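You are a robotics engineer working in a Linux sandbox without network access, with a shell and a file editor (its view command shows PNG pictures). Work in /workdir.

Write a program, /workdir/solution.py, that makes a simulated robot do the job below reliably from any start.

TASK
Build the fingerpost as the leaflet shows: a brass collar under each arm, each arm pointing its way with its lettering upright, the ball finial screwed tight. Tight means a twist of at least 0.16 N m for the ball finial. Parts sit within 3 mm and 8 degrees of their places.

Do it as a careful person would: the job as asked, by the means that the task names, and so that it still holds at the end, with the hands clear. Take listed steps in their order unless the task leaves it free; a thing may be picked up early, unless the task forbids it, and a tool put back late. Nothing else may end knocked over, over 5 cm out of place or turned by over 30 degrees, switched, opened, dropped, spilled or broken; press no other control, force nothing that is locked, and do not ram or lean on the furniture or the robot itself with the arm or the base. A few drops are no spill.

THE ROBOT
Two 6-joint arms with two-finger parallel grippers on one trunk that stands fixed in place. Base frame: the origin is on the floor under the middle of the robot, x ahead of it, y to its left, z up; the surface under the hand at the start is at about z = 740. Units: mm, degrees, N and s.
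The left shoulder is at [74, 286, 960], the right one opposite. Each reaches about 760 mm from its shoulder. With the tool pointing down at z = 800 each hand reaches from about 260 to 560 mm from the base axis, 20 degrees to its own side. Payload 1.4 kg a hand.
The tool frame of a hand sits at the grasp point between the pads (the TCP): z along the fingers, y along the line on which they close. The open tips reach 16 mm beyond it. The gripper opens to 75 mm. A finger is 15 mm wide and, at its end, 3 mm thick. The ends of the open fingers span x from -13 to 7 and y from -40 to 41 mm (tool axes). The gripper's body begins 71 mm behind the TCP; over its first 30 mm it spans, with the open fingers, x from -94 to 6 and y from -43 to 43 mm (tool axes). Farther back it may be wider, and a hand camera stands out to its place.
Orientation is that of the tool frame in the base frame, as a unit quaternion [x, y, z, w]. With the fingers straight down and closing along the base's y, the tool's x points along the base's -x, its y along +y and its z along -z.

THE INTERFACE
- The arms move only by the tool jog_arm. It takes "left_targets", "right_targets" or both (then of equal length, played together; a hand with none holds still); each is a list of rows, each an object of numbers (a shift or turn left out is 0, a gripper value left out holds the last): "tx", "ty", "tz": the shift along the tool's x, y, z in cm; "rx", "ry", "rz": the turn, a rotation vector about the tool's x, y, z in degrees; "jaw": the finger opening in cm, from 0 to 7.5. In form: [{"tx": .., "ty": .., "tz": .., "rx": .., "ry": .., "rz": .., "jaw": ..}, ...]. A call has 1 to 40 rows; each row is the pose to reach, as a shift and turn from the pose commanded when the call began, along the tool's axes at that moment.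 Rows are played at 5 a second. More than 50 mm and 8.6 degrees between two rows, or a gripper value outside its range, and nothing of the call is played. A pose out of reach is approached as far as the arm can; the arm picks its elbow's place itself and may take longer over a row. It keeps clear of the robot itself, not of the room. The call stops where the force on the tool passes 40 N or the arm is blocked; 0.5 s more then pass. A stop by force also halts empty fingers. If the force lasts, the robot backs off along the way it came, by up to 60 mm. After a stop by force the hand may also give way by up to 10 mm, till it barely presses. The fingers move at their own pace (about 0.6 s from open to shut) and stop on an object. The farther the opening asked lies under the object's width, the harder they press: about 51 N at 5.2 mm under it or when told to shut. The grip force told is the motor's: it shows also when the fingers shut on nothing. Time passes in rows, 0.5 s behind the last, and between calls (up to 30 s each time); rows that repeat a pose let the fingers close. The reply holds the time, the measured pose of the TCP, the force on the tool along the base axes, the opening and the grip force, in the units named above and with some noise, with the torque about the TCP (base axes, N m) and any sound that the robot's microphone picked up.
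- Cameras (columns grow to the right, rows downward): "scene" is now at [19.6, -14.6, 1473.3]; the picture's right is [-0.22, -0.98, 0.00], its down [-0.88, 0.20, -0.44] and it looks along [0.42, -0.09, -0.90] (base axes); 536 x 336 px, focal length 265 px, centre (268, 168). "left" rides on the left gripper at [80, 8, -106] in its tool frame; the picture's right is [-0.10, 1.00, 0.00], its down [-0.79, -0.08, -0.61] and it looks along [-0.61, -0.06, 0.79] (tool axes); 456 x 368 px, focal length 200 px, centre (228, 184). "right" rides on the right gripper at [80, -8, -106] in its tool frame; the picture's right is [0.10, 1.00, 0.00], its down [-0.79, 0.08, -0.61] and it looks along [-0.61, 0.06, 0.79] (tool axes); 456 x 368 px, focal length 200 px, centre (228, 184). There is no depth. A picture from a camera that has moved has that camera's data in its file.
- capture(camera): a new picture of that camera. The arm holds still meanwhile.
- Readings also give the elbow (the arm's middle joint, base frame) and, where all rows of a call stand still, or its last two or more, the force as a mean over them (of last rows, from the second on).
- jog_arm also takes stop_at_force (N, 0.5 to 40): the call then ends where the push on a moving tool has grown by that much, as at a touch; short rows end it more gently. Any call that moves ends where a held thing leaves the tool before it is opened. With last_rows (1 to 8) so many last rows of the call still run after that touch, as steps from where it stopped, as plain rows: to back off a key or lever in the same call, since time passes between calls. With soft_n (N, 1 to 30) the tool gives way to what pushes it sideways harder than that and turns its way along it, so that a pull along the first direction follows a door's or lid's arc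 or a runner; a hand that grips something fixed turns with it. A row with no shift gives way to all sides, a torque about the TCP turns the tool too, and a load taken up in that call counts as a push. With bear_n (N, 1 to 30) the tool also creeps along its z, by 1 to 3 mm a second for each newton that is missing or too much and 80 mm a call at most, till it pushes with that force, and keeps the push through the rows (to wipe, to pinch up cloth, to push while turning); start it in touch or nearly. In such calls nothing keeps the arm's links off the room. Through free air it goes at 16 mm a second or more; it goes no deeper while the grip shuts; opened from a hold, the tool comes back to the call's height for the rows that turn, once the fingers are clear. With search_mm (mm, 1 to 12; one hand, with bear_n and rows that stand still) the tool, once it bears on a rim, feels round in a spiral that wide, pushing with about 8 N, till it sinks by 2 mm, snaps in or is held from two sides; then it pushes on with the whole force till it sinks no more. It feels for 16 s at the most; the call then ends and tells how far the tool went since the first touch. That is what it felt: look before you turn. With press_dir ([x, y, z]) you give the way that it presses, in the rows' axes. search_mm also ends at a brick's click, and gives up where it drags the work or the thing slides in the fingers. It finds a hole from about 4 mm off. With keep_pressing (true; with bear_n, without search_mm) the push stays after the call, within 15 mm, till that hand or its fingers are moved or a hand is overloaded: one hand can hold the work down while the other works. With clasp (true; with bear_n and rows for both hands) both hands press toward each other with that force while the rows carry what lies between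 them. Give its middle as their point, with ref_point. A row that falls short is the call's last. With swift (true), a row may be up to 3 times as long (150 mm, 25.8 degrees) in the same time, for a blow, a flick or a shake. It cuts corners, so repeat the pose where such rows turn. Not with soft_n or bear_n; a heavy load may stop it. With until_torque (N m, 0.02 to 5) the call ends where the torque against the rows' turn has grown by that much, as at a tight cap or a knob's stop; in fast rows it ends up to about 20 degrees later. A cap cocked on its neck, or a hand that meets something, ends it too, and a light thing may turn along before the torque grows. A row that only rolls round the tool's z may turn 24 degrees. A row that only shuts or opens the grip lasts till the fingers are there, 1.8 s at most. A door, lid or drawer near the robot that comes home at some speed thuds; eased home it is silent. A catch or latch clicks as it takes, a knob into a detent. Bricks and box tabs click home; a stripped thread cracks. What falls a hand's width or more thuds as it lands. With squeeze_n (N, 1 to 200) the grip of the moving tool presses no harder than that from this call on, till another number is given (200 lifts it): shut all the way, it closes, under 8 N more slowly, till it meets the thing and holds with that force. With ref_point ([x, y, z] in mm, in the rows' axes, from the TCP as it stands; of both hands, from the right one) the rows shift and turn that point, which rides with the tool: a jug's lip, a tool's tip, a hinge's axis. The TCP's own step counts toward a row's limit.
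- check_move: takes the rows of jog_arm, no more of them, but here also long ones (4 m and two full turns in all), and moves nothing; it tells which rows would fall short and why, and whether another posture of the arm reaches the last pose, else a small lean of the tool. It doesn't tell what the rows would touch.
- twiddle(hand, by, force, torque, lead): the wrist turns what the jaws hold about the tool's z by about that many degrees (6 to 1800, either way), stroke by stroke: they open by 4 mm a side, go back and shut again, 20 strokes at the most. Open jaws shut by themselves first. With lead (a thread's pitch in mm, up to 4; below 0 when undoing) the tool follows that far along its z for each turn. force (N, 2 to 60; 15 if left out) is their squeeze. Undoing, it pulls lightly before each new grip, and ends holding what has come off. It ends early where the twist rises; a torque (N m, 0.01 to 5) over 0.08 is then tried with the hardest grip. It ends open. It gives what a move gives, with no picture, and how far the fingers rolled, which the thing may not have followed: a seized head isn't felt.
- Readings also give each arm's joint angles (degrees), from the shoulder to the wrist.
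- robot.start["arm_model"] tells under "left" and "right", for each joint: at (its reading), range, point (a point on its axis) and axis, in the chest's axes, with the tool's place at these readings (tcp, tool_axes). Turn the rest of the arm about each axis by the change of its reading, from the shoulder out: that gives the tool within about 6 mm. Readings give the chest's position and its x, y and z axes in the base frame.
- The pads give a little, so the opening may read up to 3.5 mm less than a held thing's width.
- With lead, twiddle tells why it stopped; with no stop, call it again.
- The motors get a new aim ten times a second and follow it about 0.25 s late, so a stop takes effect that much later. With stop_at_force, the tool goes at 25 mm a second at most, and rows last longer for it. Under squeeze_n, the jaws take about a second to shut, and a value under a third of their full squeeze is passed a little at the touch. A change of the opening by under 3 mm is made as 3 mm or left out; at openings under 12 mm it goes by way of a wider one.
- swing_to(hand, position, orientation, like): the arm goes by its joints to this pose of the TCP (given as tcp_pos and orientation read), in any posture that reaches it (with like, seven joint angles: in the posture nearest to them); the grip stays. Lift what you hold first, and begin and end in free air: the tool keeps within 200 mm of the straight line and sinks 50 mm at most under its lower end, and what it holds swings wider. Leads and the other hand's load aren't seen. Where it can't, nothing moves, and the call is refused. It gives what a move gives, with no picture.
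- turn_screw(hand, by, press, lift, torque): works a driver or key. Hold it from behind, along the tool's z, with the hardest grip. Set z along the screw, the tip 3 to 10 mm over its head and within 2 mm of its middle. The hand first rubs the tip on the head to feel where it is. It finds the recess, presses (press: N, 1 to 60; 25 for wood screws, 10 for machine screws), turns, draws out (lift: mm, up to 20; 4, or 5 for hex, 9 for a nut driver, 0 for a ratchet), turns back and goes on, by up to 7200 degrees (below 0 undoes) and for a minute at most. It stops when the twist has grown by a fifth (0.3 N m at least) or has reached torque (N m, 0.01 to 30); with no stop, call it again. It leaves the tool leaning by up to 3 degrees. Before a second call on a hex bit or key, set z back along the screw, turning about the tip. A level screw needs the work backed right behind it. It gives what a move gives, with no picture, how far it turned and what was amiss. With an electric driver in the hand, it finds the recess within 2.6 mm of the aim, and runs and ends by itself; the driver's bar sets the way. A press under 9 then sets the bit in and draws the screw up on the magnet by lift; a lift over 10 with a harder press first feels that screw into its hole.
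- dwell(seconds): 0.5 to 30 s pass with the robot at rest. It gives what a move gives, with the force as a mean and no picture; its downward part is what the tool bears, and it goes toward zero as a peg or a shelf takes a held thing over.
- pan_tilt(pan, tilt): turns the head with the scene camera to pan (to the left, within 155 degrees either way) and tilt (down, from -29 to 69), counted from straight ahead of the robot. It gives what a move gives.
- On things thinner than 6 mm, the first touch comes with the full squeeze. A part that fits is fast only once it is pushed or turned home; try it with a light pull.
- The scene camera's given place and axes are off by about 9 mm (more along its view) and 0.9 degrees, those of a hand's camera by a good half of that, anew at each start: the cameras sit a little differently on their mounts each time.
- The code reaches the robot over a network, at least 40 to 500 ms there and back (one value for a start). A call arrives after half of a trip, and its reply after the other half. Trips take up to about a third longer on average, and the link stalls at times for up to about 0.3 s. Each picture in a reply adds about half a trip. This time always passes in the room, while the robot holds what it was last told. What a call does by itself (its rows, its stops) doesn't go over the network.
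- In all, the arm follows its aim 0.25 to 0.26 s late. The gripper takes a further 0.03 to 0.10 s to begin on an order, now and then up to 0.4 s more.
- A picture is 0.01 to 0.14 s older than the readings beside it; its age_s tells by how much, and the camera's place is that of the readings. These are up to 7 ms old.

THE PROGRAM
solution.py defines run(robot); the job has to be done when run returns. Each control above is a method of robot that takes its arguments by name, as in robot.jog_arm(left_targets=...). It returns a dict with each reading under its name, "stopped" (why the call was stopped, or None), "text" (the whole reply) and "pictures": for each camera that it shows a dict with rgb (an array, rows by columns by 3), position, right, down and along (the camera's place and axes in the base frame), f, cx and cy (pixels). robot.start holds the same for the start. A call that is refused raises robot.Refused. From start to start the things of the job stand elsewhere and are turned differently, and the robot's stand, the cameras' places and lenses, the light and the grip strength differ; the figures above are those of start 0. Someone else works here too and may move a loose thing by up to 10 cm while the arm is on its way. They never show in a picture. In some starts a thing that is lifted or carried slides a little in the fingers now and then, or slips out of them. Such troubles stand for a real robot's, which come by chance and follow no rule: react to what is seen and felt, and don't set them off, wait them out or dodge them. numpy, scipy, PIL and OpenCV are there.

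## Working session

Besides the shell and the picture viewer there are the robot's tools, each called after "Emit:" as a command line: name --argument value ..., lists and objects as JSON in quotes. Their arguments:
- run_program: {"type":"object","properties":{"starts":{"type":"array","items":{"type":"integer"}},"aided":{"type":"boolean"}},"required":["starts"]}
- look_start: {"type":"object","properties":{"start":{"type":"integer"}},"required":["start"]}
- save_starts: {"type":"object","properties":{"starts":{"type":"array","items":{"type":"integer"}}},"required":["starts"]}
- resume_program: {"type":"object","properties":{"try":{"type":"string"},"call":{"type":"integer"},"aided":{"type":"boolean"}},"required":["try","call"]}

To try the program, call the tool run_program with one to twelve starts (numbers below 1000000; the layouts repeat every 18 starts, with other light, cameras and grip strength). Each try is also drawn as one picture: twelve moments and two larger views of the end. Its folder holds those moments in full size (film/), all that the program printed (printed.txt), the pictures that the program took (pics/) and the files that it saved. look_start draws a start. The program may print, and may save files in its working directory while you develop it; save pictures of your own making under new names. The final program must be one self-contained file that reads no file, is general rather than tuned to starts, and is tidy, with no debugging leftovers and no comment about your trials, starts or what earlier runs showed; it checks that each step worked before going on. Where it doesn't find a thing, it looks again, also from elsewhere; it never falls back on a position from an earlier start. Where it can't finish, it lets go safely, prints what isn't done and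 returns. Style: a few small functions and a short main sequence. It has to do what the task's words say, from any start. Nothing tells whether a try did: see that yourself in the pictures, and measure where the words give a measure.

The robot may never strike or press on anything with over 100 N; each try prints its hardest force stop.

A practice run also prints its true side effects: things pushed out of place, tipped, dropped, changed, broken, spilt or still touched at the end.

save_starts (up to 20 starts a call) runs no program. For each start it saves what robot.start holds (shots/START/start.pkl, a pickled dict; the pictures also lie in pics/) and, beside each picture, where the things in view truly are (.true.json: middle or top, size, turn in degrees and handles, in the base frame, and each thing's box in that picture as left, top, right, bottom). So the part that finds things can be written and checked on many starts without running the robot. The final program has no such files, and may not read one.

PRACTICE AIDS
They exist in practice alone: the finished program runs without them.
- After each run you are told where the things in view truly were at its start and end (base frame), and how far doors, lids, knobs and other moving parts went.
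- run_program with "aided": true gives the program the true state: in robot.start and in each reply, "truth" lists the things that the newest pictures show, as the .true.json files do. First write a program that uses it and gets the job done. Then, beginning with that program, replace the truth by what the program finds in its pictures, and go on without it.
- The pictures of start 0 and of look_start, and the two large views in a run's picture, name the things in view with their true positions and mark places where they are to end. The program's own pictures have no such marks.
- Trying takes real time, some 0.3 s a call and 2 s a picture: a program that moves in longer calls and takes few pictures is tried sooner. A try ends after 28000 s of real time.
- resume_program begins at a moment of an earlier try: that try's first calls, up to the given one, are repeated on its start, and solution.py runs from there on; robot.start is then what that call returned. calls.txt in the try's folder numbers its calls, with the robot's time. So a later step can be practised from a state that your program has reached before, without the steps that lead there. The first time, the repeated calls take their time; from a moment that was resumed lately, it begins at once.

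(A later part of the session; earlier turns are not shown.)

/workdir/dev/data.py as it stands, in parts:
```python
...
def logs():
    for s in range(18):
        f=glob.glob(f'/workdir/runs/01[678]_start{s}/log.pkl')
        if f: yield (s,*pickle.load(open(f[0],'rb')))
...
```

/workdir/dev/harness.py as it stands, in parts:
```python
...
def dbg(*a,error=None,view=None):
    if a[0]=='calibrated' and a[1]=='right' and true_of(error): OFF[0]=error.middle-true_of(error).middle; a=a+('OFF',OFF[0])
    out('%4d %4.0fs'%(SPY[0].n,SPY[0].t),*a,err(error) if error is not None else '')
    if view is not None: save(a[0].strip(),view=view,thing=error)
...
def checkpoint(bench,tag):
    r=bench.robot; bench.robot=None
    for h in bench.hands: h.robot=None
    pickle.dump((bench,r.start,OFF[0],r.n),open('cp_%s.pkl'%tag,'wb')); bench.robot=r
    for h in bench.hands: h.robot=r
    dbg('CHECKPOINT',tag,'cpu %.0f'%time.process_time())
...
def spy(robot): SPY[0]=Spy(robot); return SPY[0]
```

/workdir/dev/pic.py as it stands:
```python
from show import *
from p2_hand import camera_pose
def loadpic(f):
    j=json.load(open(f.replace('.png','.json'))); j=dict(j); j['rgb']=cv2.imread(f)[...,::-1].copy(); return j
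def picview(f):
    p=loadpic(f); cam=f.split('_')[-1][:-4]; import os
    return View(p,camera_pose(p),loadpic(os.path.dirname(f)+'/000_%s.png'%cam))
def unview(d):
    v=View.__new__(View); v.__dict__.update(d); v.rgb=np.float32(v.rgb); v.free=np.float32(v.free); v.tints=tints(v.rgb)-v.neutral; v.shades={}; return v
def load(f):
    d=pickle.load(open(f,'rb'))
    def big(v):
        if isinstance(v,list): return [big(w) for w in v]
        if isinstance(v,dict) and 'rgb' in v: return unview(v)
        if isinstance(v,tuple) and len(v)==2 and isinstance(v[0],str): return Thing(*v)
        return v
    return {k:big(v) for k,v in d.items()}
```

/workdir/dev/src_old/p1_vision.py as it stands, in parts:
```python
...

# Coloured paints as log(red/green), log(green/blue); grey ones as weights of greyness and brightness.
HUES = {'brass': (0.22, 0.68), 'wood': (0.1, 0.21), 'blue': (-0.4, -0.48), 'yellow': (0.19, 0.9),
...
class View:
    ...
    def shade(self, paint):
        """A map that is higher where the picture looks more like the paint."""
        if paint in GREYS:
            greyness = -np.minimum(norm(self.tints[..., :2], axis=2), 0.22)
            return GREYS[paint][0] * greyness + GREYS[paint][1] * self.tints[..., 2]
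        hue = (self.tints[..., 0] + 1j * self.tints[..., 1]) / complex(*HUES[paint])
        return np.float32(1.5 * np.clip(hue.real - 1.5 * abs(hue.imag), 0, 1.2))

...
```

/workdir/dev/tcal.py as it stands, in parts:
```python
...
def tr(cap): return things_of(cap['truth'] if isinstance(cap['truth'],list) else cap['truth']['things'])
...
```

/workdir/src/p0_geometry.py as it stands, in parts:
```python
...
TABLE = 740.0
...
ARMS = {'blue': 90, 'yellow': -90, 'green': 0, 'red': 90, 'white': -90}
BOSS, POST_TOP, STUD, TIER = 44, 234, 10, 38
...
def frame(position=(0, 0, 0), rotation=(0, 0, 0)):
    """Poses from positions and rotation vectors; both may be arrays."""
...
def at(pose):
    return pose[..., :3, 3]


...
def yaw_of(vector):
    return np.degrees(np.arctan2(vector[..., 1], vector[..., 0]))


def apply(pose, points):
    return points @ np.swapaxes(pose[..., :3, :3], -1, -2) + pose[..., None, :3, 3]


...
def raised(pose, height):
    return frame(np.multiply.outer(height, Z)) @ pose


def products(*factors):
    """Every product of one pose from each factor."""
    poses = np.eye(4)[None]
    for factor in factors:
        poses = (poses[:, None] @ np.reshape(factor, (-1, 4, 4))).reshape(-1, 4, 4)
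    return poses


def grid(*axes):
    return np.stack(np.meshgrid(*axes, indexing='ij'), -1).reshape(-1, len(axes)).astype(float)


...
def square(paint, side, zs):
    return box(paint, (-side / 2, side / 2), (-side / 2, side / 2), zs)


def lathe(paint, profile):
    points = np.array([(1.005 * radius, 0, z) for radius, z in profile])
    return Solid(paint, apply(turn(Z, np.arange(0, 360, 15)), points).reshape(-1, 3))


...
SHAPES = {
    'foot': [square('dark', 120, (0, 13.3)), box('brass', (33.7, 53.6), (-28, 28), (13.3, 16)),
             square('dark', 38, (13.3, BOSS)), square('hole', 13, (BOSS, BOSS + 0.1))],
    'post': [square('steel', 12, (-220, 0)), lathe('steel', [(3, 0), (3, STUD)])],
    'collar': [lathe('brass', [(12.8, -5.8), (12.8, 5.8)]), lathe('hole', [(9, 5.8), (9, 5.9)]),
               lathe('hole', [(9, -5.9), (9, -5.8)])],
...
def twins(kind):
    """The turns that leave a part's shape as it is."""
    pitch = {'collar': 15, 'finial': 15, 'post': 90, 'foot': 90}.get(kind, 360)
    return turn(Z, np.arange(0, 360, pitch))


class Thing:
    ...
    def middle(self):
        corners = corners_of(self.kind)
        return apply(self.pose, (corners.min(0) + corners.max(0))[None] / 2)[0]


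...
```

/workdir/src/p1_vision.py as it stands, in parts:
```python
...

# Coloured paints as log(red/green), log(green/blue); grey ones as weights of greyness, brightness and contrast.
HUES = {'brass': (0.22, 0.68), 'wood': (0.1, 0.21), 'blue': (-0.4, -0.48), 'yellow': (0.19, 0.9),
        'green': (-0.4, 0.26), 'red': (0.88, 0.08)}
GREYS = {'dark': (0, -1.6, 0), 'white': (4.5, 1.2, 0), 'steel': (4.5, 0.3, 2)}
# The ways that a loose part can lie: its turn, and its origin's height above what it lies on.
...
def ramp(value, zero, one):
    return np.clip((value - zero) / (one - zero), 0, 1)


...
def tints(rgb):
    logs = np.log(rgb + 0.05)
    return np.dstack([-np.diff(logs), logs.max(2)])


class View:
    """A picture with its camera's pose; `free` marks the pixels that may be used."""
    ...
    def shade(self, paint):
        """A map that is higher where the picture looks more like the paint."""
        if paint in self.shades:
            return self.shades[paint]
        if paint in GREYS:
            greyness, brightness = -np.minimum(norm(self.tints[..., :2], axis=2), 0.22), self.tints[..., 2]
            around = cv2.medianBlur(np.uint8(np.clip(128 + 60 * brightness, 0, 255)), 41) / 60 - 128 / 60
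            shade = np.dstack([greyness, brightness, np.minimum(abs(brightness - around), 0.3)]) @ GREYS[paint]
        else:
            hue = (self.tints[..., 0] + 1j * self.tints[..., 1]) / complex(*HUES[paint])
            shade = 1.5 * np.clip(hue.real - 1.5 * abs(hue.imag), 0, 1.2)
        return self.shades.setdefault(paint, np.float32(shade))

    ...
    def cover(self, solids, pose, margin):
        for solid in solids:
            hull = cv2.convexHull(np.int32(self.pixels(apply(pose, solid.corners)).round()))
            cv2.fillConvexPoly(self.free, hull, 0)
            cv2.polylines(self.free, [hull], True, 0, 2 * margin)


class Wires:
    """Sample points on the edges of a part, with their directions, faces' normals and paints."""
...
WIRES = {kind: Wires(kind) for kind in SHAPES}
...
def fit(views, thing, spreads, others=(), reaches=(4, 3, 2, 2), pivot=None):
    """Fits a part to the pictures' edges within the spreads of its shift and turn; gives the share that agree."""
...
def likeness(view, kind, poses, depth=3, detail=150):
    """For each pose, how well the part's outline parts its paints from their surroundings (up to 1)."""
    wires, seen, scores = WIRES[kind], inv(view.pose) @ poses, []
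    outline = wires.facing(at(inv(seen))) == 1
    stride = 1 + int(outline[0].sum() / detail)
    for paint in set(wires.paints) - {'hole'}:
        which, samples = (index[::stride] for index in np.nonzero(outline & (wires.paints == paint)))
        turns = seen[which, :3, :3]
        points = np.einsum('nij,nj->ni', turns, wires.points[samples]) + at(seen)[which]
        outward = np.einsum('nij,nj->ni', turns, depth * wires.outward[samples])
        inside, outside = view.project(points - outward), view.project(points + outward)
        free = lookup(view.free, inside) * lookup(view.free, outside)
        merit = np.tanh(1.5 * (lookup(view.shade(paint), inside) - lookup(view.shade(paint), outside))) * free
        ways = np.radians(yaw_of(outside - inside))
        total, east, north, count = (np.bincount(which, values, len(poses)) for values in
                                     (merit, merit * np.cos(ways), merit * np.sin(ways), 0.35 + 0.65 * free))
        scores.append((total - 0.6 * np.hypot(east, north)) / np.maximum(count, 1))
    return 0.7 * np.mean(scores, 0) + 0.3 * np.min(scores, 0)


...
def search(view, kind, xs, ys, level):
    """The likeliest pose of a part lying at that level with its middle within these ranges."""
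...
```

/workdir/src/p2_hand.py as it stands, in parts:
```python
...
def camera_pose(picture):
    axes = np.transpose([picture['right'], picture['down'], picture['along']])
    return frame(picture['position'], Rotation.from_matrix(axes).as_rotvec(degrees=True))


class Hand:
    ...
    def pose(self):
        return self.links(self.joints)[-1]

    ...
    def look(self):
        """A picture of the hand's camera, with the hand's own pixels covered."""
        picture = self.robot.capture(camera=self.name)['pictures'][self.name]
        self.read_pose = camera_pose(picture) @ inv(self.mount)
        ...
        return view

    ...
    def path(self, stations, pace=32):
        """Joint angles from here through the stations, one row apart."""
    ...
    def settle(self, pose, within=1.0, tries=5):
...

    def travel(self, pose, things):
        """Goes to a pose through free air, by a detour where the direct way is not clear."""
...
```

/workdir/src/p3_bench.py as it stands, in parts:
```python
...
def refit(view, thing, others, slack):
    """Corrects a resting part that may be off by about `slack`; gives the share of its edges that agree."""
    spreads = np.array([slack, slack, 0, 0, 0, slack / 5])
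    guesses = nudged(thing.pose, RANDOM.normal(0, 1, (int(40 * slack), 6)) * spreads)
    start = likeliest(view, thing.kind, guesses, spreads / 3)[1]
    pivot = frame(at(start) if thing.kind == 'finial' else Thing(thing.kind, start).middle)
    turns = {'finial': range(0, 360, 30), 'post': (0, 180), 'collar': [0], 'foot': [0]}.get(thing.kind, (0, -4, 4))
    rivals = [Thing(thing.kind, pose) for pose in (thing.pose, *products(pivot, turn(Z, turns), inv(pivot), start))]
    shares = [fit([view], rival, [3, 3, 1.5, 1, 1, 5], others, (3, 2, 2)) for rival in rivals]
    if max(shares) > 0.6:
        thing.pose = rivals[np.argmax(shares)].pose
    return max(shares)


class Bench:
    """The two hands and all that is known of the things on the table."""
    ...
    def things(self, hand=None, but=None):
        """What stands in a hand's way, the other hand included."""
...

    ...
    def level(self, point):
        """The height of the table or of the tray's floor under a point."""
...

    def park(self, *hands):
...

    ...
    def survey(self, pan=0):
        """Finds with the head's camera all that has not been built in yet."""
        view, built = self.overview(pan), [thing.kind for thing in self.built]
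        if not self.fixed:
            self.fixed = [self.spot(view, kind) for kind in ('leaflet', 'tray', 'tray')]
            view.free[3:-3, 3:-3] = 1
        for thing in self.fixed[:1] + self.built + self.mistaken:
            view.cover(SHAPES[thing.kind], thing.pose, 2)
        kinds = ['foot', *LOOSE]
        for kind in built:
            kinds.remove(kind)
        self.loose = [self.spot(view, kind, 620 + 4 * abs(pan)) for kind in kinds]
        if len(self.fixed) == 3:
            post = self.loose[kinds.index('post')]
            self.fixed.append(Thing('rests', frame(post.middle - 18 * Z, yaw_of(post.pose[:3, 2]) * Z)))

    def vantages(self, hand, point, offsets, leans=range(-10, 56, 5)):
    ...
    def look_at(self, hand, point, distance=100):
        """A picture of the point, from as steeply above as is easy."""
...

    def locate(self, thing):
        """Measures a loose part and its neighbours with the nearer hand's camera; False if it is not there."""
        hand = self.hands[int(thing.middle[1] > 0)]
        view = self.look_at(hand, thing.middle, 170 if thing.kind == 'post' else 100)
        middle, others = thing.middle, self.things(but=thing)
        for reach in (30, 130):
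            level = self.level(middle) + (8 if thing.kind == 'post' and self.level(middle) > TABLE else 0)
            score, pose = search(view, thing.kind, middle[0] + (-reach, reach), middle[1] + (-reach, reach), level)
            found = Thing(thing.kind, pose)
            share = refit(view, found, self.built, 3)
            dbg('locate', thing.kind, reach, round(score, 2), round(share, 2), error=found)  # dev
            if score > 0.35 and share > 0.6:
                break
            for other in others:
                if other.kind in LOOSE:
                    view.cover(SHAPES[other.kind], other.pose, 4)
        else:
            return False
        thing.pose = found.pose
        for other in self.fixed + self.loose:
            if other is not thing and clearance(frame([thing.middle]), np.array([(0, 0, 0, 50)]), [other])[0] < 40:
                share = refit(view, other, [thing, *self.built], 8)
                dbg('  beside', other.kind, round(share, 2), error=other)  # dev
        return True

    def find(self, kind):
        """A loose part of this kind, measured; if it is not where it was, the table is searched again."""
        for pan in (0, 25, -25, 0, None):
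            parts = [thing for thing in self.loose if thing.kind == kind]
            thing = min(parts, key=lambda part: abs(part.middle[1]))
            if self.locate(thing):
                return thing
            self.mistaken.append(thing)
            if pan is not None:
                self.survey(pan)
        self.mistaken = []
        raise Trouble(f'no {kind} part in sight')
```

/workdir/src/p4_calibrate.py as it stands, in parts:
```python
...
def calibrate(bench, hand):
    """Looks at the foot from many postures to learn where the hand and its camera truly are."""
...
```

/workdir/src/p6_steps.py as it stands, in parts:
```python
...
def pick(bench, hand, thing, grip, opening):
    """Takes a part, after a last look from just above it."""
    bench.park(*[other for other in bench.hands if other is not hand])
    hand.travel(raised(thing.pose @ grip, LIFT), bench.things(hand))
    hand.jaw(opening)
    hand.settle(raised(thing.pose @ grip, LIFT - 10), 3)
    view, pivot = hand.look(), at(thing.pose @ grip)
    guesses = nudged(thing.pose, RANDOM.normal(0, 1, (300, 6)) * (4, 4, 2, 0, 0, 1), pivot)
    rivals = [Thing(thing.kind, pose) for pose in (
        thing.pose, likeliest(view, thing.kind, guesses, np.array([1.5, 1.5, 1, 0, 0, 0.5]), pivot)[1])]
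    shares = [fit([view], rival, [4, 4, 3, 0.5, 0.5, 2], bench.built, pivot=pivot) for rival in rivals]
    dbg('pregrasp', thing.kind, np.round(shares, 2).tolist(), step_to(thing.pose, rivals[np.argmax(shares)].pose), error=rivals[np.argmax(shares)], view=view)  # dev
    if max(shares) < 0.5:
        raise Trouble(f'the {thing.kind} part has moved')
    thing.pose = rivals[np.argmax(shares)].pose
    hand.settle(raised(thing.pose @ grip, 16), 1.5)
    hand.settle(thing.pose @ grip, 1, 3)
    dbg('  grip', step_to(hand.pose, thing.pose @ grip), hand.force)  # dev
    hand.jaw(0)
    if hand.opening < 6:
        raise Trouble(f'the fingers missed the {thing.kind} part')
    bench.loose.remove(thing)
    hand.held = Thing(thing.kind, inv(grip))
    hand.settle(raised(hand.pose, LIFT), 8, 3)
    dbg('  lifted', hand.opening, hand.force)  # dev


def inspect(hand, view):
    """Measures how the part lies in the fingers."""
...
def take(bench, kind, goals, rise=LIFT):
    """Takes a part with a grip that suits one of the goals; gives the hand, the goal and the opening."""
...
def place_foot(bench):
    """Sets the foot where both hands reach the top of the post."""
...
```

View /workdir/dev/m0.png

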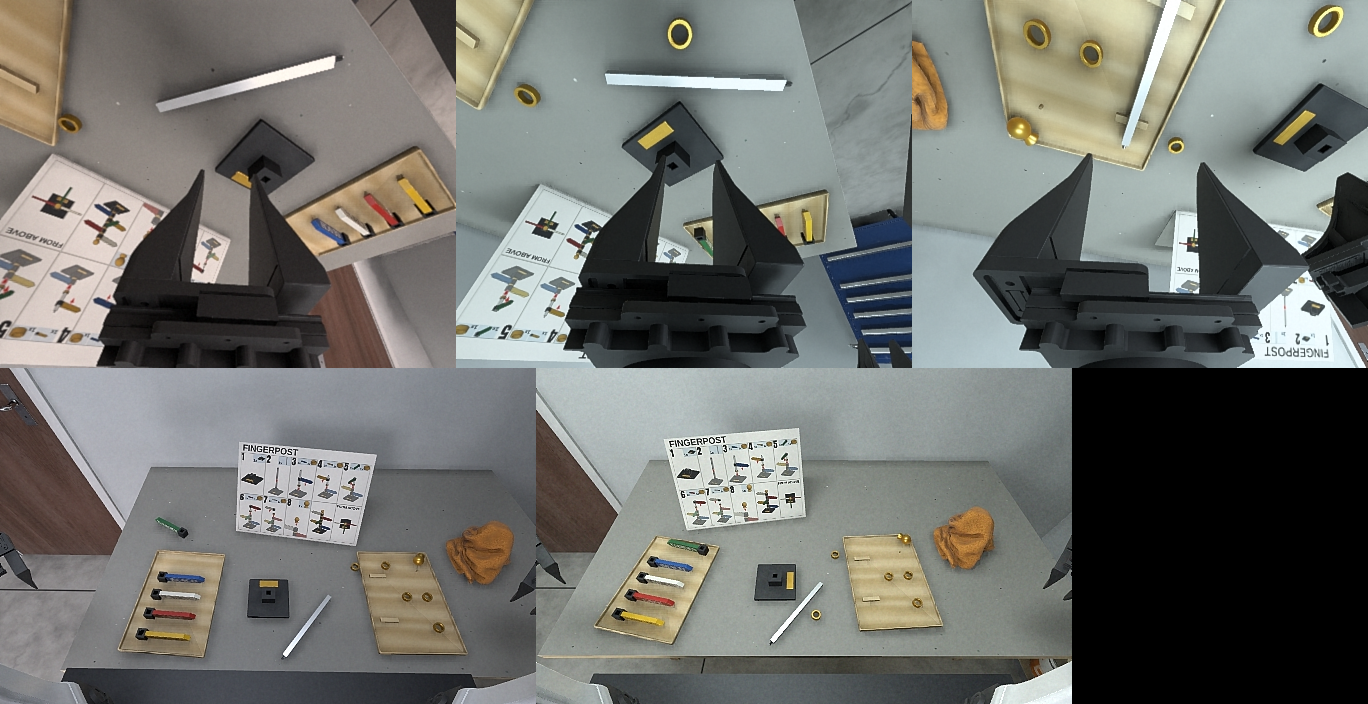

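```bash
cd /workdir/dev; export OMP_NUM_THREADS=1; cat > t.py <<'E'
from tcal import *
from pic import *
import p1_vision
SHAPES['post'][1].paint='hole'; WIRES['post']=Wires('post')
def mk(wg,wb,wc,k,win):
  def shade(self,paint):
    if paint!='steel': return old(self,paint)
    if paint in self.shades: return self.shades[paint]
    around=cv2.medianBlur(np.uint8(np.clip(128+60*self.tints,0,255)),win)/60-128/60
    col=np.minimum(norm(self.tints[...,:2],axis=2),0.22); grey=1-ramp(norm(around[...,:2],axis=2),0.04,k)
    s=-wg*col+wb*self.tints[...,2]+wc*grey*np.clip(self.tints[...,2]-around[...,2],0,0.3)
    return self.shades.setdefault(paint,np.float32(s))
  return shade
old=View.shade
L=list(logs())
for G in((4.5,.5,0,.12,41),(4.5,1.2,0,.12,41),(4.5,.5,3,.12,41)):
  View.shade=mk(*G); o=[]
  for f,m in(('021_start0/pics/109_scene.png',(300,-109)),('021_start0/pics/127_scene.png',(300,-109)),('021_start16/pics/113_scene.png',(344,15)),('021_start16/pics/119_scene.png',(344,15)),('021_start0/pics/106_right.png',(300,-109)),('021_start16/pics/109_right.png',(344,15))):
    v=picview('/workdir/runs/'+f); sc,p=search(v,'post',(180,900),(-620,620),TABLE) if 'scene' in f else search(v,'post',m[0]+np.array((-30,30)),m[1]+np.array((-30,30)),TABLE); t=Thing('post',p); v.cover(SHAPES['post'],p,2); s2=search(v,'post',(180,900),(-620,620),TABLE)[0]
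    o.append('%.2f/%.2f(%d)'%(sc,s2,norm(t.middle[:2]-m)))
  o.append('|')
  for s,st,log in L:
    p=log[0][3]['pictures']['scene']; v=View(p,camera_pose(p),st['pictures']['scene']); u=[t for t in tr(log[0][3]) if t.kind=='post'][0]
    v.cover(SHAPES['leaflet'],search(v,'leaflet',(180,900),(-620,620),TABLE)[1],2) if G[1]>1 else 0
    sc,p=search(v,'post',(180,900),(-620,620),TABLE+12); t=Thing('post',p); v.cover(SHAPES['post'],p,2); s2=search(v,'post',(180,900),(-620,620),TABLE)[0]
    o.append('%.2f/%.2f(%d)'%(sc,s2,norm(t.middle-u.middle)))
  print(G,*o,flush=True)
E
time python t.py
```

```text
(4.5, 0.5, 0, 0.12, 41) 0.35/0.17(430) 0.34/0.18(430) 0.38/0.19(467) 0.36/0.20(472) 0.31/0.45(7) 0.26/0.24(27) | 0.55/0.35(8) 0.61/0.33(9) 0.56/0.33(9) 0.50/0.30(21) 0.57/0.31(11) 0.57/0.36(15) 0.44/0.27(3) 0.64/0.40(11) 0.52/0.35(15) 0.59/0.35(14) 0.59/0.33(6) 0.59/0.29(33) 0.67/0.31(6) 0.55/0.29(6) 0.55/0.36(11) 0.66/0.37(7) 0.53/0.31(26)
(4.5, 1.2, 0, 0.12, 41) 0.65/0.42(1) 0.63/0.40(1) 0.51/0.46(9) 0.54/0.43(1) 0.68/0.50(3) 0.61/0.36(26) | 0.53/0.41(8) 0.65/0.40(9) 0.56/0.40(9) 0.50/0.33(22) 0.56/0.37(12) 0.57/0.42(15) 0.42/0.33(3) 0.64/0.44(11) 0.50/0.40(15) 0.59/0.41(14) 0.60/0.39(6) 0.61/0.35(33) 0.70/0.37(6) 0.56/0.35(5) 0.57/0.40(11) 0.70/0.44(2) 0.51/0.39(25)
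(4.5, 0.5, 3, 0.12, 41) 0.88/0.44(1) 0.88/0.44(1) 0.84/0.38(4) 0.85/0.39(2) 0.88/0.39(4) 0.81/0.45(28) | 0.55/0.44(13) 0.61/0.40(9) 0.56/0.42(9) 0.50/0.34(21) 0.57/0.34(11) 0.57/0.36(15) 0.43/0.27(3) 0.39/0.64(653) 0.52/0.35(15) 0.43/0.51(547) 0.59/0.33(6) 0.59/0.39(33) 0.67/0.31(6) 0.54/0.29(5) 0.55/0.41(20) 0.66/0.38(2) 0.53/0.41(23)
real	1m48.047s
user	1m45.223s
sys	0m2.536s
```

```bash
cd /workdir/src; python - <<'E'
import re
def sub(f,a,b):
    s=open(f).read(); assert s.count(a)==1,(f,a,s.count(a)); open(f,'w').write(s.replace(a,b))
sub('p0_geometry.py',"""    'post': [square('steel', 12, (-220, 0)), lathe('steel', [(3, 0), (3, STUD)])],
""","""    'post': [square('white', 12, (-220, 0)), lathe(None, [(3, 0), (3, STUD)])],
    'stud': [lathe('dark', [(3, 0), (3, STUD)])],
""")
s=open('p0_geometry.py').read().replace("'hole'","None"); open('p0_geometry.py','w').write(s)
sub('p1_vision.py',"as weights of greyness, brightness and contrast.","as weights of greyness and brightness.")
sub('p1_vision.py',"GREYS = {'dark': (0, -1.6, 0), 'white': (4.5, 1.2, 0), 'steel': (4.5, 0.3, 2)}","GREYS = {'dark': (0, -1.6), 'white': (4.5, 1.2)}")
sub('p1_vision.py',"""            greyness, brightness = -np.minimum(norm(self.tints[..., :2], axis=2), 0.22), self.tints[..., 2]
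            around = cv2.medianBlur(np.uint8(np.clip(128 + 60 * brightness, 0, 255)), 41) / 60 - 128 / 60
            shade = np.dstack([greyness, brightness, np.minimum(abs(brightness - around), 0.3)]) @ GREYS[paint]
""","""            greyness = -np.minimum(norm(self.tints[..., :2], axis=2), 0.22)
            shade = np.dstack([greyness, self.tints[..., 2]]) @ GREYS[paint]
""")
sub('p1_vision.py',"- {'hole'}","- {None}")
sub('p3_bench.py',"""    turns = {'finial': range(0, 360, 30), 'post': (0, 180), 'collar': [0], 'foot': [0]}.get(thing.kind, (0, -4, 4))
""","""    turns = range(0, 360, 30) if thing.kind == 'finial' else (0, -4, 4) if thing.kind in ARMS else [0]
""")
sub('p3_bench.py',"""        if len(self.fixed) == 3:
            post = self.loose[kinds.index('post')]
            self.fixed.append(Thing('rests', frame(post.middle - 18 * Z, yaw_of(post.pose[:3, 2]) * Z)))
""","")
sub('p3_bench.py',"""        thing.pose = found.pose
        for other""","""        thing.pose = found.pose
        if thing.kind == 'post':
            self.find_stud(hand, thing)
        for other""")
sub('p3_bench.py',"""    def find(self, kind):""","""    def find_stud(self, hand, post):
        \"\"\"Looks at both ends of the lying post to tell where they are and which has the stud.\"\"\"
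        views = [self.look_at(hand, end, 70) for end in apply(post.pose, grid([0], [0], (0, -220)))]
        rivals = [Thing('post', pose) for pose in products(post.pose, frame(grid([0], [0], range(-12, 13, 3))))]
        for rival in rivals:
            fit(views, rival, [3, 3, 1.5, 0.5, 0.5, 1], pivot=rival.middle)
        poses = products([rival.pose for rival in rivals], frame([0 * Z, -220 * Z], [0 * Y, 180 * Y]))
        merits = sum(likeness(view, 'stud', poses, 1.5) for view in views)
        post.pose = poses[np.argmax(merits)]
        dbg('  stud', np.round(merits[::2], 2).tolist(), np.round(merits[1::2], 2).tolist(), error=post)  # dev
        if self.level(post.middle) > TABLE:
            self.fixed.append(Thing('rests', frame(post.middle - 18 * Z, yaw_of(post.pose[:3, 2]) * Z)))

    def find(self, kind):""")
sub('p6_steps.py',"""    shares = [fit([view], rival, [4, 4, 3, 0.5, 0.5, 2], bench.built, pivot=pivot) for rival in rivals]
""","""    shares = [fit([view], rival, [4, 4, 3, 0.5, 0.5, 2], bench.built, pivot=pivot)
              - norm(at(rival.pose) - at(thing.pose)) / 100 for rival in rivals]
""")
E
cd ..; cat > solution.py <<'E'
import sys; sys.path.insert(0,'/workdir/dev')
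from harness import *
from p6_steps import *
def run(robot):
    b=Bench(spy(robot)); b.survey()
    for h in b.hands: calibrate(b,h); b.park()
    checkpoint(b,'cal')
    place_foot(b); checkpoint(b,'foot')
    foot=b.built[0]
    hand,goal,op=take(b,'post',raised(foot.pose,POST_TOP)@twins('post'),50)
    hand.travel(raised(goal@inv(hand.held.pose),45),b.things(hand)); hand.settle(raised(goal@inv(hand.held.pose),42))
    b.goal=goal
    v=hand.look(); dbg('hover0',error=Thing('post',hand.pose@hand.held.pose)); inspect(hand,v); dbg('hover',error=Thing('post',hand.pose@hand.held.pose),view=v)
    checkpoint(b,'post')
E
```

```text
(no output)
```

Emit:
run_program --starts '[0,3,12,16]' --aided true

```text
start 0: the program crashed; ended at 107 s after 74 calls; force stops 0; side effects: none; picture: runs/022_start0/film.png
truly, at the start (base frame, mm): iron signpost foot middle [417.0, -120.0, 762.0], turned 105.0 degrees; square post middle [388.0, -340.0, 758.0], turned 90.0 degrees; brass collar middle [491.0, -276.0, 746.0], turned 131.0 degrees; blue sign arm middle [436.0, 268.0, 757.0], turned -94.0 degrees; brass collar middle [298.0, -470.0, 750.0], turned 90.0 degrees; yellow sign arm middle [263.0, 279.0, 757.0], turned -94.0 degrees; brass collar middle [388.0, -410.0, 750.0], turned 90.0 degrees; green sign arm middle [646.0, 355.0, 753.0], turned 60.0 degrees; brass collar middle [388.0, -470.0, 750.0], turned 90.0 degrees; red sign arm middle [321.0, 275.0, 757.0], turned -94.0 degrees; brass collar middle [495.0, -374.0, 750.0], turned -175.0 degrees; white sign arm middle [379.0, 271.0, 757.0], turned -94.0 degrees; ball finial middle [514.0, -483.0, 759.0], turned 48.0 degrees; collar tray middle [388.0, -405.0, 746.0], turned -90.0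 degrees; sign arm tray middle [379.0, 270.0, 746.0], turned -94.0 degrees; fingerpost leaflet middle [701.0, -101.0, 873.0], turned -98.0 degrees
truly, at the end (base frame, mm): iron signpost foot middle [390.0, 1.0, 762.0], turned 90.0 degrees; square post middle [388.0, -340.0, 758.0], turned 90.0 degrees; brass collar middle [491.0, -276.0, 746.0], turned 131.0 degrees; blue sign arm middle [436.0, 268.0, 757.0], turned -94.0 degrees; brass collar middle [298.0, -470.0, 750.0], turned 90.0 degrees; yellow sign arm middle [263.0, 279.0, 757.0], turned -94.0 degrees; brass collar middle [388.0, -410.0, 750.0], turned 90.0 degrees; green sign arm middle [646.0, 355.0, 753.0], turned 60.0 degrees; brass collar middle [388.0, -470.0, 750.0], turned 90.0 degrees; red sign arm middle [321.0, 275.0, 757.0], turned -94.0 degrees; brass collar middle [495.0, -374.0, 750.0], turned -175.0 degrees; white sign arm middle [379.0, 271.0, 757.0], turned -94.0 degrees; ball finial middle [514.0, -483.0, 759.0], turned 48.0 degrees; collar tray middle [388.0, -405.0, 746.0], turned -90.0 degrees; sign arm tray middle [379.0, 270.0, 746.0], turned -94.0 degrees; orange t-shirt middle [547.0, -690.0, 775.0], its own corners (two of the hem, then the upper outer ends) [[466.0, -685.0, 742.0], [542.0, -667.0, 741.0], [563.0, -788.0, 741.0], [486.0, -617.0, 743.0]], the middle of its top edge [639.0, -743.0, 742.0], 17% lying open
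Traceback (most recent call last):
  File "solution.py", line 10, in run
    hand,goal,op=take(b,'post',raised(foot.pose,POST_TOP)@twins('post'),50)
                 ~~~~^^^^^^^^^^^^^^^^^^^^^^^^^^^^^^^^^^^^^^^^^^^^^^^^^^^^^^
  File "/workdir/src/p6_steps.py", line 70, in take
    hand, grip, opening, target, is_goal = plan(bench, thing, goals, rise)
                                           ~~~~^^^^^^^^^^^^^^^^^^^^^^^^^^^
  File "/workdir/src/p5_plan.py", line 120, in plan
    raise Trouble(f'no way to take the {thing.kind} part')
p0_geometry.Trouble: no way to take the post part

start 3: the program ran to its end; ended at 133 s after 90 calls; force stops 0; side effects: fp post is still touched; picture: runs/022_start3/film.png
truly, at the start (base frame, mm): iron signpost foot middle [513.0, -17.0, 762.0], turned 157.0 degrees; square post middle [488.0, -290.0, 758.0], turned 90.0 degrees; brass collar middle [631.0, -177.0, 746.0], turned 46.0 degrees; blue sign arm middle [537.0, 346.0, 757.0], turned -89.0 degrees; brass collar middle [398.0, -420.0, 750.0], turned 90.0 degrees; yellow sign arm middle [363.0, 343.0, 757.0], turned -89.0 degrees; brass collar middle [488.0, -360.0, 750.0], turned 90.0 degrees; brass collar middle [488.0, -420.0, 750.0], turned 90.0 degrees; red sign arm middle [421.0, 344.0, 757.0], turned -89.0 degrees; brass collar middle [403.0, -134.0, 746.0], turned 63.0 degrees; white sign arm middle [479.0, 345.0, 757.0], turned -89.0 degrees; ball finial middle [627.0, -440.0, 759.0], turned 85.0 degrees; sign arm tray middle [479.0, 344.0, 746.0], turned -89.0 degrees; collar tray middle [488.0, -355.0, 746.0], turned -90.0 degrees
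truly, at the end (base frame, mm): iron signpost foot middle [387.0, 1.0, 762.0], turned 91.0 degrees; square post middle [389.0, -2.0, 901.0], turned 91.0 degrees; brass collar middle [631.0, -177.0, 746.0], turned 46.0 degrees; blue sign arm middle [537.0, 346.0, 757.0], turned -89.0 degrees; brass collar middle [398.0, -420.0, 750.0], turned 90.0 degrees; yellow sign arm middle [363.0, 343.0, 757.0], turned -89.0 degrees; brass collar middle [488.0, -360.0, 750.0], turned 90.0 degrees; green sign arm middle [805.0, 313.0, 753.0], turned 14.0 degrees; brass collar middle [488.0, -420.0, 750.0], turned 90.0 degrees; red sign arm middle [421.0, 344.0, 757.0], turned -89.0 degrees; brass collar middle [403.0, -134.0, 746.0], turned 63.0 degrees; white sign arm middle [479.0, 345.0, 757.0], turned -89.0 degrees; ball finial middle [629.0, -440.0, 759.0], turned 38.0 degrees; sign arm tray middle [479.0, 344.0, 746.0], turned -89.0 degrees; collar tray middle [488.0, -355.0, 746.0], turned -90.0 degrees

start 12: the program crashed; ended at 77 s after 45 calls; force stops 0; side effects: none; picture: runs/022_start12/film.png
truly, at the start (base frame, mm): iron signpost foot middle [586.0, 40.0, 762.0], turned 62.0 degrees; square post middle [488.0, -190.0, 758.0], turned 90.0 degrees; brass collar middle [402.0, -52.0, 746.0], turned 146.0 degrees; blue sign arm middle [550.0, 430.0, 757.0], turned -85.0 degrees; brass collar middle [398.0, -320.0, 750.0], turned 90.0 degrees; yellow sign arm middle [377.0, 414.0, 757.0], turned -85.0 degrees; brass collar middle [488.0, -260.0, 750.0], turned 90.0 degrees; green sign arm middle [608.0, 436.0, 757.0], turned -85.0 degrees; brass collar middle [488.0, -320.0, 750.0], turned 90.0 degrees; red sign arm middle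 [435.0, 419.0, 757.0], turned -85.0 degrees; brass collar middle [485.0, -95.0, 746.0], turned -48.0 degrees; white sign arm middle [492.0, 425.0, 757.0], turned -85.0 degrees; ball finial middle [690.0, -183.0, 755.0], turned 97.0 degrees; sign arm tray middle [492.0, 424.0, 746.0], turned -85.0 degrees; collar tray middle [488.0, -255.0, 746.0], turned -90.0 degrees; orange t-shirt middle [647.0, -540.0, 775.0], its own corners (two of the hem, then the upper outer ends) [[567.0, -535.0, 742.0], [642.0, -517.0, 741.0], [664.0, -638.0, 741.0], [586.0, -467.0, 743.0]], the middle of its top edge [739.0, -592.0, 742.0], 17% lying open
truly, at the end (base frame, mm): iron signpost foot middle [603.0, 99.0, 762.0], turned 62.0 degrees; square post middle [488.0, -190.0, 758.0], turned 90.0 degrees; brass collar middle [402.0, -52.0, 746.0], turned 146.0 degrees; blue sign arm middle [550.0, 430.0, 757.0], turned -85.0 degrees; brass collar middle [398.0, -320.0, 750.0], turned 90.0 degrees; yellow sign arm middle [377.0, 414.0, 757.0], turned -85.0 degrees; brass collar middle [488.0, -260.0, 750.0], turned 90.0 degrees; green sign arm middle [608.0, 436.0, 757.0], turned -85.0 degrees; brass collar middle [488.0, -320.0, 750.0], turned 90.0 degrees; red sign arm middle [435.0, 419.0, 757.0], turned -85.0 degrees; brass collar middle [485.0, -95.0, 746.0], turned -48.0 degrees; white sign arm middle [492.0, 425.0, 757.0], turned -85.0 degrees; ball finial middle [690.0, -183.0, 755.0], turned 97.0 degrees; fingerpost leaflet middle [815.0, 156.0, 873.0], turned -93.0 degrees; collar tray middle [488.0, -255.0, 746.0], turned -90.0 degrees; sign arm tray middle [492.0, 424.0, 746.0], turned -85.0 degrees
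Traceback (most recent call last):
  File "solution.py", line 8, in run
    place_foot(b); checkpoint(b,'foot')
    ~~~~~~~~~~^^^
  File "/workdir/src/p6_steps.py", line 87, in place_foot
    put(bench, *take(bench, 'foot', best @ twins('foot')))
                ~~~~^^^^^^^^^^^^^^^^^^^^^^^^^^^^^^^^^^^^^
  File "/workdir/src/p6_steps.py", line 71, in take
    pick(bench, hand, thing, grip, opening)
    ~~~~^^^^^^^^^^^^^^^^^^^^^^^^^^^^^^^^^^^
  File "/workdir/src/p6_steps.py", line 18, in pick
    raise Trouble(f'the {thing.kind} part has moved')
p0_geometry.Trouble: the foot part has moved

start 16: the program ran to its end; ended at 188 s after 119 calls; force stops 0; side effects: fp post is still touched; picture: runs/022_start16/film.png
truly, at the start (base frame, mm): iron signpost foot middle [462.0, -4.0, 762.0], turned -12.0 degrees; square post middle [452.0, -193.0, 758.0], turned 93.0 degrees; brass collar middle [334.0, -37.0, 746.0], turned 78.0 degrees; blue sign arm middle [490.0, 409.0, 757.0], turned -101.0 degrees; brass collar middle [369.0, -328.0, 750.0], turned 93.0 degrees; yellow sign arm middle [319.0, 443.0, 757.0], turned -101.0 degrees; brass collar middle [456.0, -263.0, 750.0], turned 93.0 degrees; green sign arm middle [562.0, 380.0, 757.0], turned 75.0 degrees; brass collar middle [459.0, -323.0, 750.0], turned 93.0 degrees; red sign arm middle [376.0, 432.0, 757.0], turned -101.0 degrees; brass collar middle [537.0, -105.0, 746.0], turned 95.0 degrees; white sign arm middle [433.0, 420.0, 757.0], turned -101.0 degrees; ball finial middle [594.0, -341.0, 759.0], turned 44.0 degrees; collar tray middle [456.0, -258.0, 746.0], turned -87.0 degrees; sign arm tray middle [433.0, 419.0, 746.0], turned -101.0 degrees
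truly, at the end (base frame, mm): iron signpost foot middle [425.0, 79.0, 762.0], turned 0.0 degrees; square post middle [421.0, 81.0, 910.0], turned 180.0 degrees; brass collar middle [334.0, -37.0, 746.0], turned 78.0 degrees; blue sign arm middle [490.0, 409.0, 757.0], turned -101.0 degrees; brass collar middle [369.0, -328.0, 750.0], turned 93.0 degrees; yellow sign arm middle [319.0, 443.0, 757.0], turned -101.0 degrees; brass collar middle [456.0, -263.0, 750.0], turned 93.0 degrees; green sign arm middle [562.0, 380.0, 757.0], turned 75.0 degrees; brass collar middle [459.0, -323.0, 750.0], turned 93.0 degrees; red sign arm middle [376.0, 432.0, 757.0], turned -101.0 degrees; white sign arm middle [433.0, 420.0, 757.0], turned -101.0 degrees; sign arm tray middle [433.0, 419.0, 746.0], turned -101.0 degrees; collar tray middle [456.0, -258.0, 746.0], turned -87.0 degrees; fingerpost leaflet middle [768.0, 212.0, 873.0], turned -81.0 degrees
```

```bash
cd /workdir/runs; for s in 0 3 12 16; do echo == $s; grep -v " spot \| cal \[" 022_start$s/log.txt | cut -c1-230; done
```

```text
== 0
  20   39s calibrated right 0.57 [-0.   1.3 -0.1 -2.2 -0.6 -2.7  0.  -0.   0.9 -0.  -1.  -0.   0.4 -5.8 -2.2  0.4 -0.2 -0.2] OFF [-0.1  0.5  0. ] ERR [0. 0. 0.] 0.8
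  20   39s plates [[4.58, 1.7, 1.68, 1.67]] 
  38   62s calibrated left 0.45 [ 0.   1.3 -0.2 -2.7  0.9 -0.1  0.  -0.2  2.3 -0.1 -1.2 -0.   4.2 -2.4 -1.8  0.2 -0.1 -0.3] ERR [-0.   0.8 -0. ] 0.7
  40   68s CHECKPOINT cal cpu 13 
  42   72s locate foot 30 0.71 0.92 ERR [-0.4  0.8 -1.4] 0.9
  42   72s plan foot hand 0 cost 0.0 take 0.0/0.0 w 60 final [385.   0. 740.] q [27. 35. 94. 33.  4. 13.] [43. 43. 78. 46. 13. 45.] 
  47   77s pregrasp foot [0.76, 0.76] [-0.3 -2.   1.2  0.1 -0.1 -0.4] ERR [-0.7 -1.2 -0.3] 0.6
  55   84s   grip [ 1.7  0.1  1.1  0.2 -0.4 -0.1] [-0.9 -1.8 -0.6] 
  59   88s   lifted 38.0 [  8.2   4.6 -16.5] 
  64   94s   put [-1.7 -2.1 -1.6 -0.5  0.2  0.1] [  0.5  -0.5 -13. ] 
  68   98s locate foot 30 0.81 0.83 ERR [-0.7 -0.6 -0.5] 0.4
  68   98s CHECKPOINT foot cpu 14 
  70  102s locate post 30 0.75 0.92 ERR [ 4.5 -1.3  1. ] 0.5
  74  107s   stud [-0.14, 0.18, 0.08, 0.07, 0.12, -0.09, -0.18, -0.16, -0.13] [-0.29, -0.04, 0.01, 0.01, 0.19, -0.24, -0.4, -0.07, -0.1] ERR [-5.9 -1.3  1.8] 179.6
  74  107s   beside tray 0.56 ERR [-6.5 -2.5  0. ]
  74  107s   beside rests 0.71 
  74  107s   beside collar 0.93 ERR [ 0.3 -1.7 -0.9]
== 3
  20   34s calibrated right 0.37 [-0.1  1.3  0.2 -0.3  1.1  2.3  0.2 -0.   2.3  0.  -1.2 -0.   2.2  1.9  4.3  0.1  0.2 -0.1] OFF [ 2.9  0.3 -0. ] ERR [0. 0. 0.] 0.3
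  20   34s plates [[4.16, 1.44, 1.44, 1.45]] 
  39   60s calibrated left 0.59 [  0.1   1.4  -0.2   1.3   0.6  -3.7   0.6   0.2   2.1  -0.   -1.2   0.1  -0.8  -1.8 -12.3   0.1  -0.3  -0.1] ERR [-0.6 -0.9 -0. ] 0.1
  40   66s CHECKPOINT cal cpu 12 
  42   71s locate foot 30 0.69 0.84 ERR [ 0.2 -0.8 -0.7] 0.3
  42   71s plan foot hand 0 cost 0.2 take 0.1/0.0 w 60 final [388.9   0.  740. ] q [ 30.  59.  51.  50. -16. -37.] [45. 40. 85. 37. 16. 40.] 
  46   76s pregrasp foot [0.88, 0.87] [ 0.2 -1.   0.7 -0.   0.  -0.3] ERR [ 0.4 -1.8 -0. ] 0.6
  51   81s   grip [ 0.1  1.1  1.5 -0.  -0.   0. ] [-3.  -0.7 -0.6] 
  55   87s   lifted 37.9 [  0.4   0.4 -16. ] 
  60   95s   put [-0.8 -1.8 -1.1 -0.1  0.1  0. ] [  0.   -1.  -11.1] 
  64  100s locate foot 30 0.75 0.9 ERR [-1.  -2.2  0.6] 0.6
  64  100s CHECKPOINT foot cpu 14 
  66  104s locate post 30 0.7 0.98 ERR [-0.1 -1.4  0.5] 0.8
  70  109s   stud [-0.25, -0.23, -0.11, 0.2, 0.19, 0.16, 0.32, 0.21, -0.15] [-0.23, -0.09, 0.08, 0.13, 0.15, 0.15, -0.1, -0.39, -0.02] ERR [3.7 0.5 1.4] 0.3
  70  109s   beside tray 0.47 ERR [ 3.5 -7.1  0. ]
  70  109s   beside rests 0.63 
  70  109s   beside collar 0.93 ERR [-2.4 -1.9 -1.3]
  70  109s plan post hand 0 cost 1.1 take 0.5/0.0 w 34 final [388.9  -0.9 974.6] q [ 1. 63. 47. 80. -2. -1.] [ 61.  36. 122. -47.  57.  17.] 
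  74  114s pregrasp post [0.89, 0.87] [ 0.4 -3.7  3.2  0.   0.1 -0.7] ERR [ 4.1 -2.   4.7] 0.8
  81  120s   grip [ 0.8 -0.3 -0.2 -0.  -0.1  0. ] [ 1.6 -0.4 -0.1] 
  84  124s   lifted 11.3 [-3.5 -1.4 -2.2] 
  90  133s hover0 ERR [-3.3 -0.1  9. ] 0.8
  90  133s   inspect [0.9, 0.73] [ 0.4 -0.1 -2.  -0.  -0.8  0.1] 
  90  133s hover ERR [-3.8  0.   9. ] 1.5
  90  133s CHECKPOINT post cpu 16 
== 12
  20   33s calibrated right 0.52 [ 0.   1.4 -0.1  1.  -2.3  1.4 -0.4 -0.1  1.7  0.  -1.1 -0.  -1.5 -0.6 -5.7 -0.1 -0.4 -0.1] OFF [-2.7  4.5  0. ] ERR [0. 0. 0.] 0.4
  20   33s plates [[5.98, 2.29, 2.29, 2.24]] 
  38   61s calibrated left 0.59 [ -0.2   1.4  -0.1  -0.   -1.5   4.9  -2.6   0.7   2.6   0.   -1.2   0.1   1.   -0.7 -11.5   0.   -0.    0. ] ERR [ 2.6 -2.9 -0. ] 0.7
  39   67s CHECKPOINT cal cpu 13 
  41   72s locate foot 30 0.39 0.75 ERR [ 1.4 -3.5 -0.1] 0.9
  41   72s plan foot hand 1 cost 0.6 take 0.2/0.0 w 60 final [391.2  80.  740. ] q [-25.  64.  41.  44.   3.  -4.] [-37.  29. 106.  19. -15. -38.] 
  45   76s pregrasp foot [0.08, 0.02] [-1.3  3.6  1.6  0.  -0.1  0.1] ERR [-16.9 -58.9   1.5] 1.0
== 16
  21   35s calibrated right 0.51 [ 0.   1.3 -0.2  4.2  1.  -0.8 -0.  -0.   1.6  0.  -1.1  0.  -4.2  3.1  1.1  0.1 -0.   0.1] OFF [0.9 4.5 0. ] ERR [0. 0. 0.] 2.1
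  21   35s plates [[6.31, 2.04, 2.04, 2.02]] 
  40   62s calibrated left 0.47 [-0.5  1.4 -0.  -2.5 -1.6 -0.5 -0.4  0.7  2.4  0.  -1.2  0.1  0.1 -1.7 -1.1  0.1 -0.3 -0.1] ERR [ 0.4 -2.9 -0. ] 1.5
  42   69s CHECKPOINT cal cpu 13 
  45   75s locate foot 30 0.77 0.84 ERR [ 0.4 -0.4  0.3] 2.1
  45   75s plan foot hand 1 cost 0.1 take 0.1/0.0 w 60 final [425.  80. 740.] q [-36.  55.  56.  52.  -5. -21.] [-31.  40.  84.  40.  -8. -30.] 
  51   89s pregrasp foot [0.78, 0.78] [-0.6 -2.9  0.4 -0.2  0.2  0.8] ERR [-0.1 -3.2  0.7] 1.4
  59   96s   grip [ 0.1 -1.3  2.3  0.  -0.  -0. ] [-4.4  2.7  0.2] 
  63  102s   lifted 37.9 [ 11.2  -7.6 -16.7] 
  68  108s   put [ 0.4 -1.1 -1.9 -0.2 -0.1 -0.2] [ -1.9   0.8 -11.1] 
  72  112s locate foot 30 0.72 0.88 ERR [-1.4 -1.8  1.2] 0.8
  72  112s CHECKPOINT foot cpu 14 
  74  116s locate post 30 0.75 0.98 ERR [-11.    0.6  -0.2] 178.5
  78  122s   stud [-0.24, -0.39, -0.03, 0.16, 0.14, 0.13, 0.11, -0.15, -0.06] [-0.2, -0.06, 0.15, 0.05, 0.06, 0.07, 0.07, -0.29, -0.02] ERR [-10.7  -1.1   0.3] 179.6
  78  122s   beside tray 0.67 ERR [-3.8 -3.1  0.8]
  78  122s   beside rests 0.55 
  78  122s   beside collar 0.95 ERR [-3.4 -0.1 -1.3]
  78  122s plan post hand 0 cost 6.5 take 0.5/0.0 w 34 stage [ 449.5 -418.3  746. ] q [13. 63. 45. 78. -4. 11.] [-49.  24. 122.  27. -10. 108.] 
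  83  131s pregrasp post [0.93, 0.92] [-1.8  1.8  3.5  0.1  0.1 -1.5] ERR [-12.5  -2.    3.6] 178.2
  87  136s   grip [-0.   1.   0.9  0.  -0.1  0.1] [-4.  -0.2  0.5] 
  89  138s   lifted 11.3 [ 1.1  1.3 -2. ] 
  94  148s   put [-2.4  1.1 -3.   0.1  0.6  0.1] [-1.8  3.3  5.9] 
  98  155s locate post 30 0.49 0.83 ERR [6.7 5.9 1.2] 178.2
 102  161s   stud [-0.15, -0.14, 0.12, 0.02, 0.11, 0.11, 0.01, -0.03, -0.02] [0.07, 0.07, 0.04, 0.13, 0.3, 0.29, -0.06, -0.11, -0.27] ERR [-1.5  1.5  2.8] 0.5
 102  161s   beside tray 0.7 ERR [-5.7  1.9  0.9]
 102  161s plan post hand 0 cost 1.5 take 1.2/0.0 w 34 final [424.3  81.6 975.3] q [-48.  29. 123.  16. -24. 110.] [ 34.  35.  97.  -7. -50. -30.] 
 106  168s pregrasp post [0.94, 0.9] [-0.7  0.5  0.2 -0.2 -0.1 -0.8] ERR [-1.7  0.7  3. ] 1.3
 109  172s   grip [ 0.2 -0.4  0.1 -0.2 -0.  -0. ] [-1.9  1.4  3.2] 
 111  174s   lifted 11.5 [ 0.5  0.2 -4.7] 
 119  188s hover0 ERR [ 1.7 -4.3  2.5] 1.5
 119  188s   inspect [0.95, 0.81] [-1.5 -0.1  3.3 -0.3  2.1  0. ] 
 119  188s hover ERR [ 1.6 -4.5  2.5] 1.2
 119  188s CHECKPOINT post cpu 19 
```

```bash
cd /workdir/runs; for s in 0 3 16; do grep -n capture 022_start$s/calls.txt | tail -9 | cut -c1-60 | tr '\n' ';'; echo; ls 022_start$s/pics/*.png | tail -9 | xargs -n1 basename | tr '\n' ' '; echo; done; python - <<'E'
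import cv2,numpy as np,glob
rows=[]
for s,idx in((0,(-2,-1)),(3,(-4,-3)),(16,(-9,-8)),(16,(-4,-3))):
    f=sorted(glob.glob(f'022_start{s}/pics/*.png')); rows.append(np.vstack([cv2.imread(f[i])[:260] for i in idx]))
cv2.imwrite('/workdir/dev/m0.png',np.hstack(rows))
E
```

```text
34:34 58.7 s capture;36:36 60.2 s capture;38:38 61.6 s capture;42:42 72.6 s capture;47:47 76.7 s capture;68:68 98.3 s capture;70:70 101.9 s capture;72:72 104.7 s capture;74:74 107.2 s capture;
042_left.png 044_left.png 046_left.png 052_right.png 057_right.png 082_right.png 085_right.png 087_right.png 090_right.png 
39:39 60.3 s capture;42:42 71.5 s capture;46:46 75.9 s capture;64:64 100.2 s capture;66:66 103.7 s capture;68:68 106.6 s capture;70:70 109.3 s capture;74:74 113.7 s capture;90:90 133.3 s capture;
048_left.png 053_right.png 057_right.png 079_right.png 082_right.png 084_right.png 087_right.png 091_right.png 110_right.png 
74:74 116.5 s capture;76:76 119.3 s capture;78:78 122.0 s capture;83:83 131.6 s capture;98:98 155.5 s capture;100:100 158.5 s capture;102:102 161.3 s capture;106:106 168.4 s capture;119:119 187.8 s capture;
092_right.png 094_right.png 096_right.png 102_right.png 120_right.png 122_right.png 124_right.png 129_right.png 143_right.png 
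```

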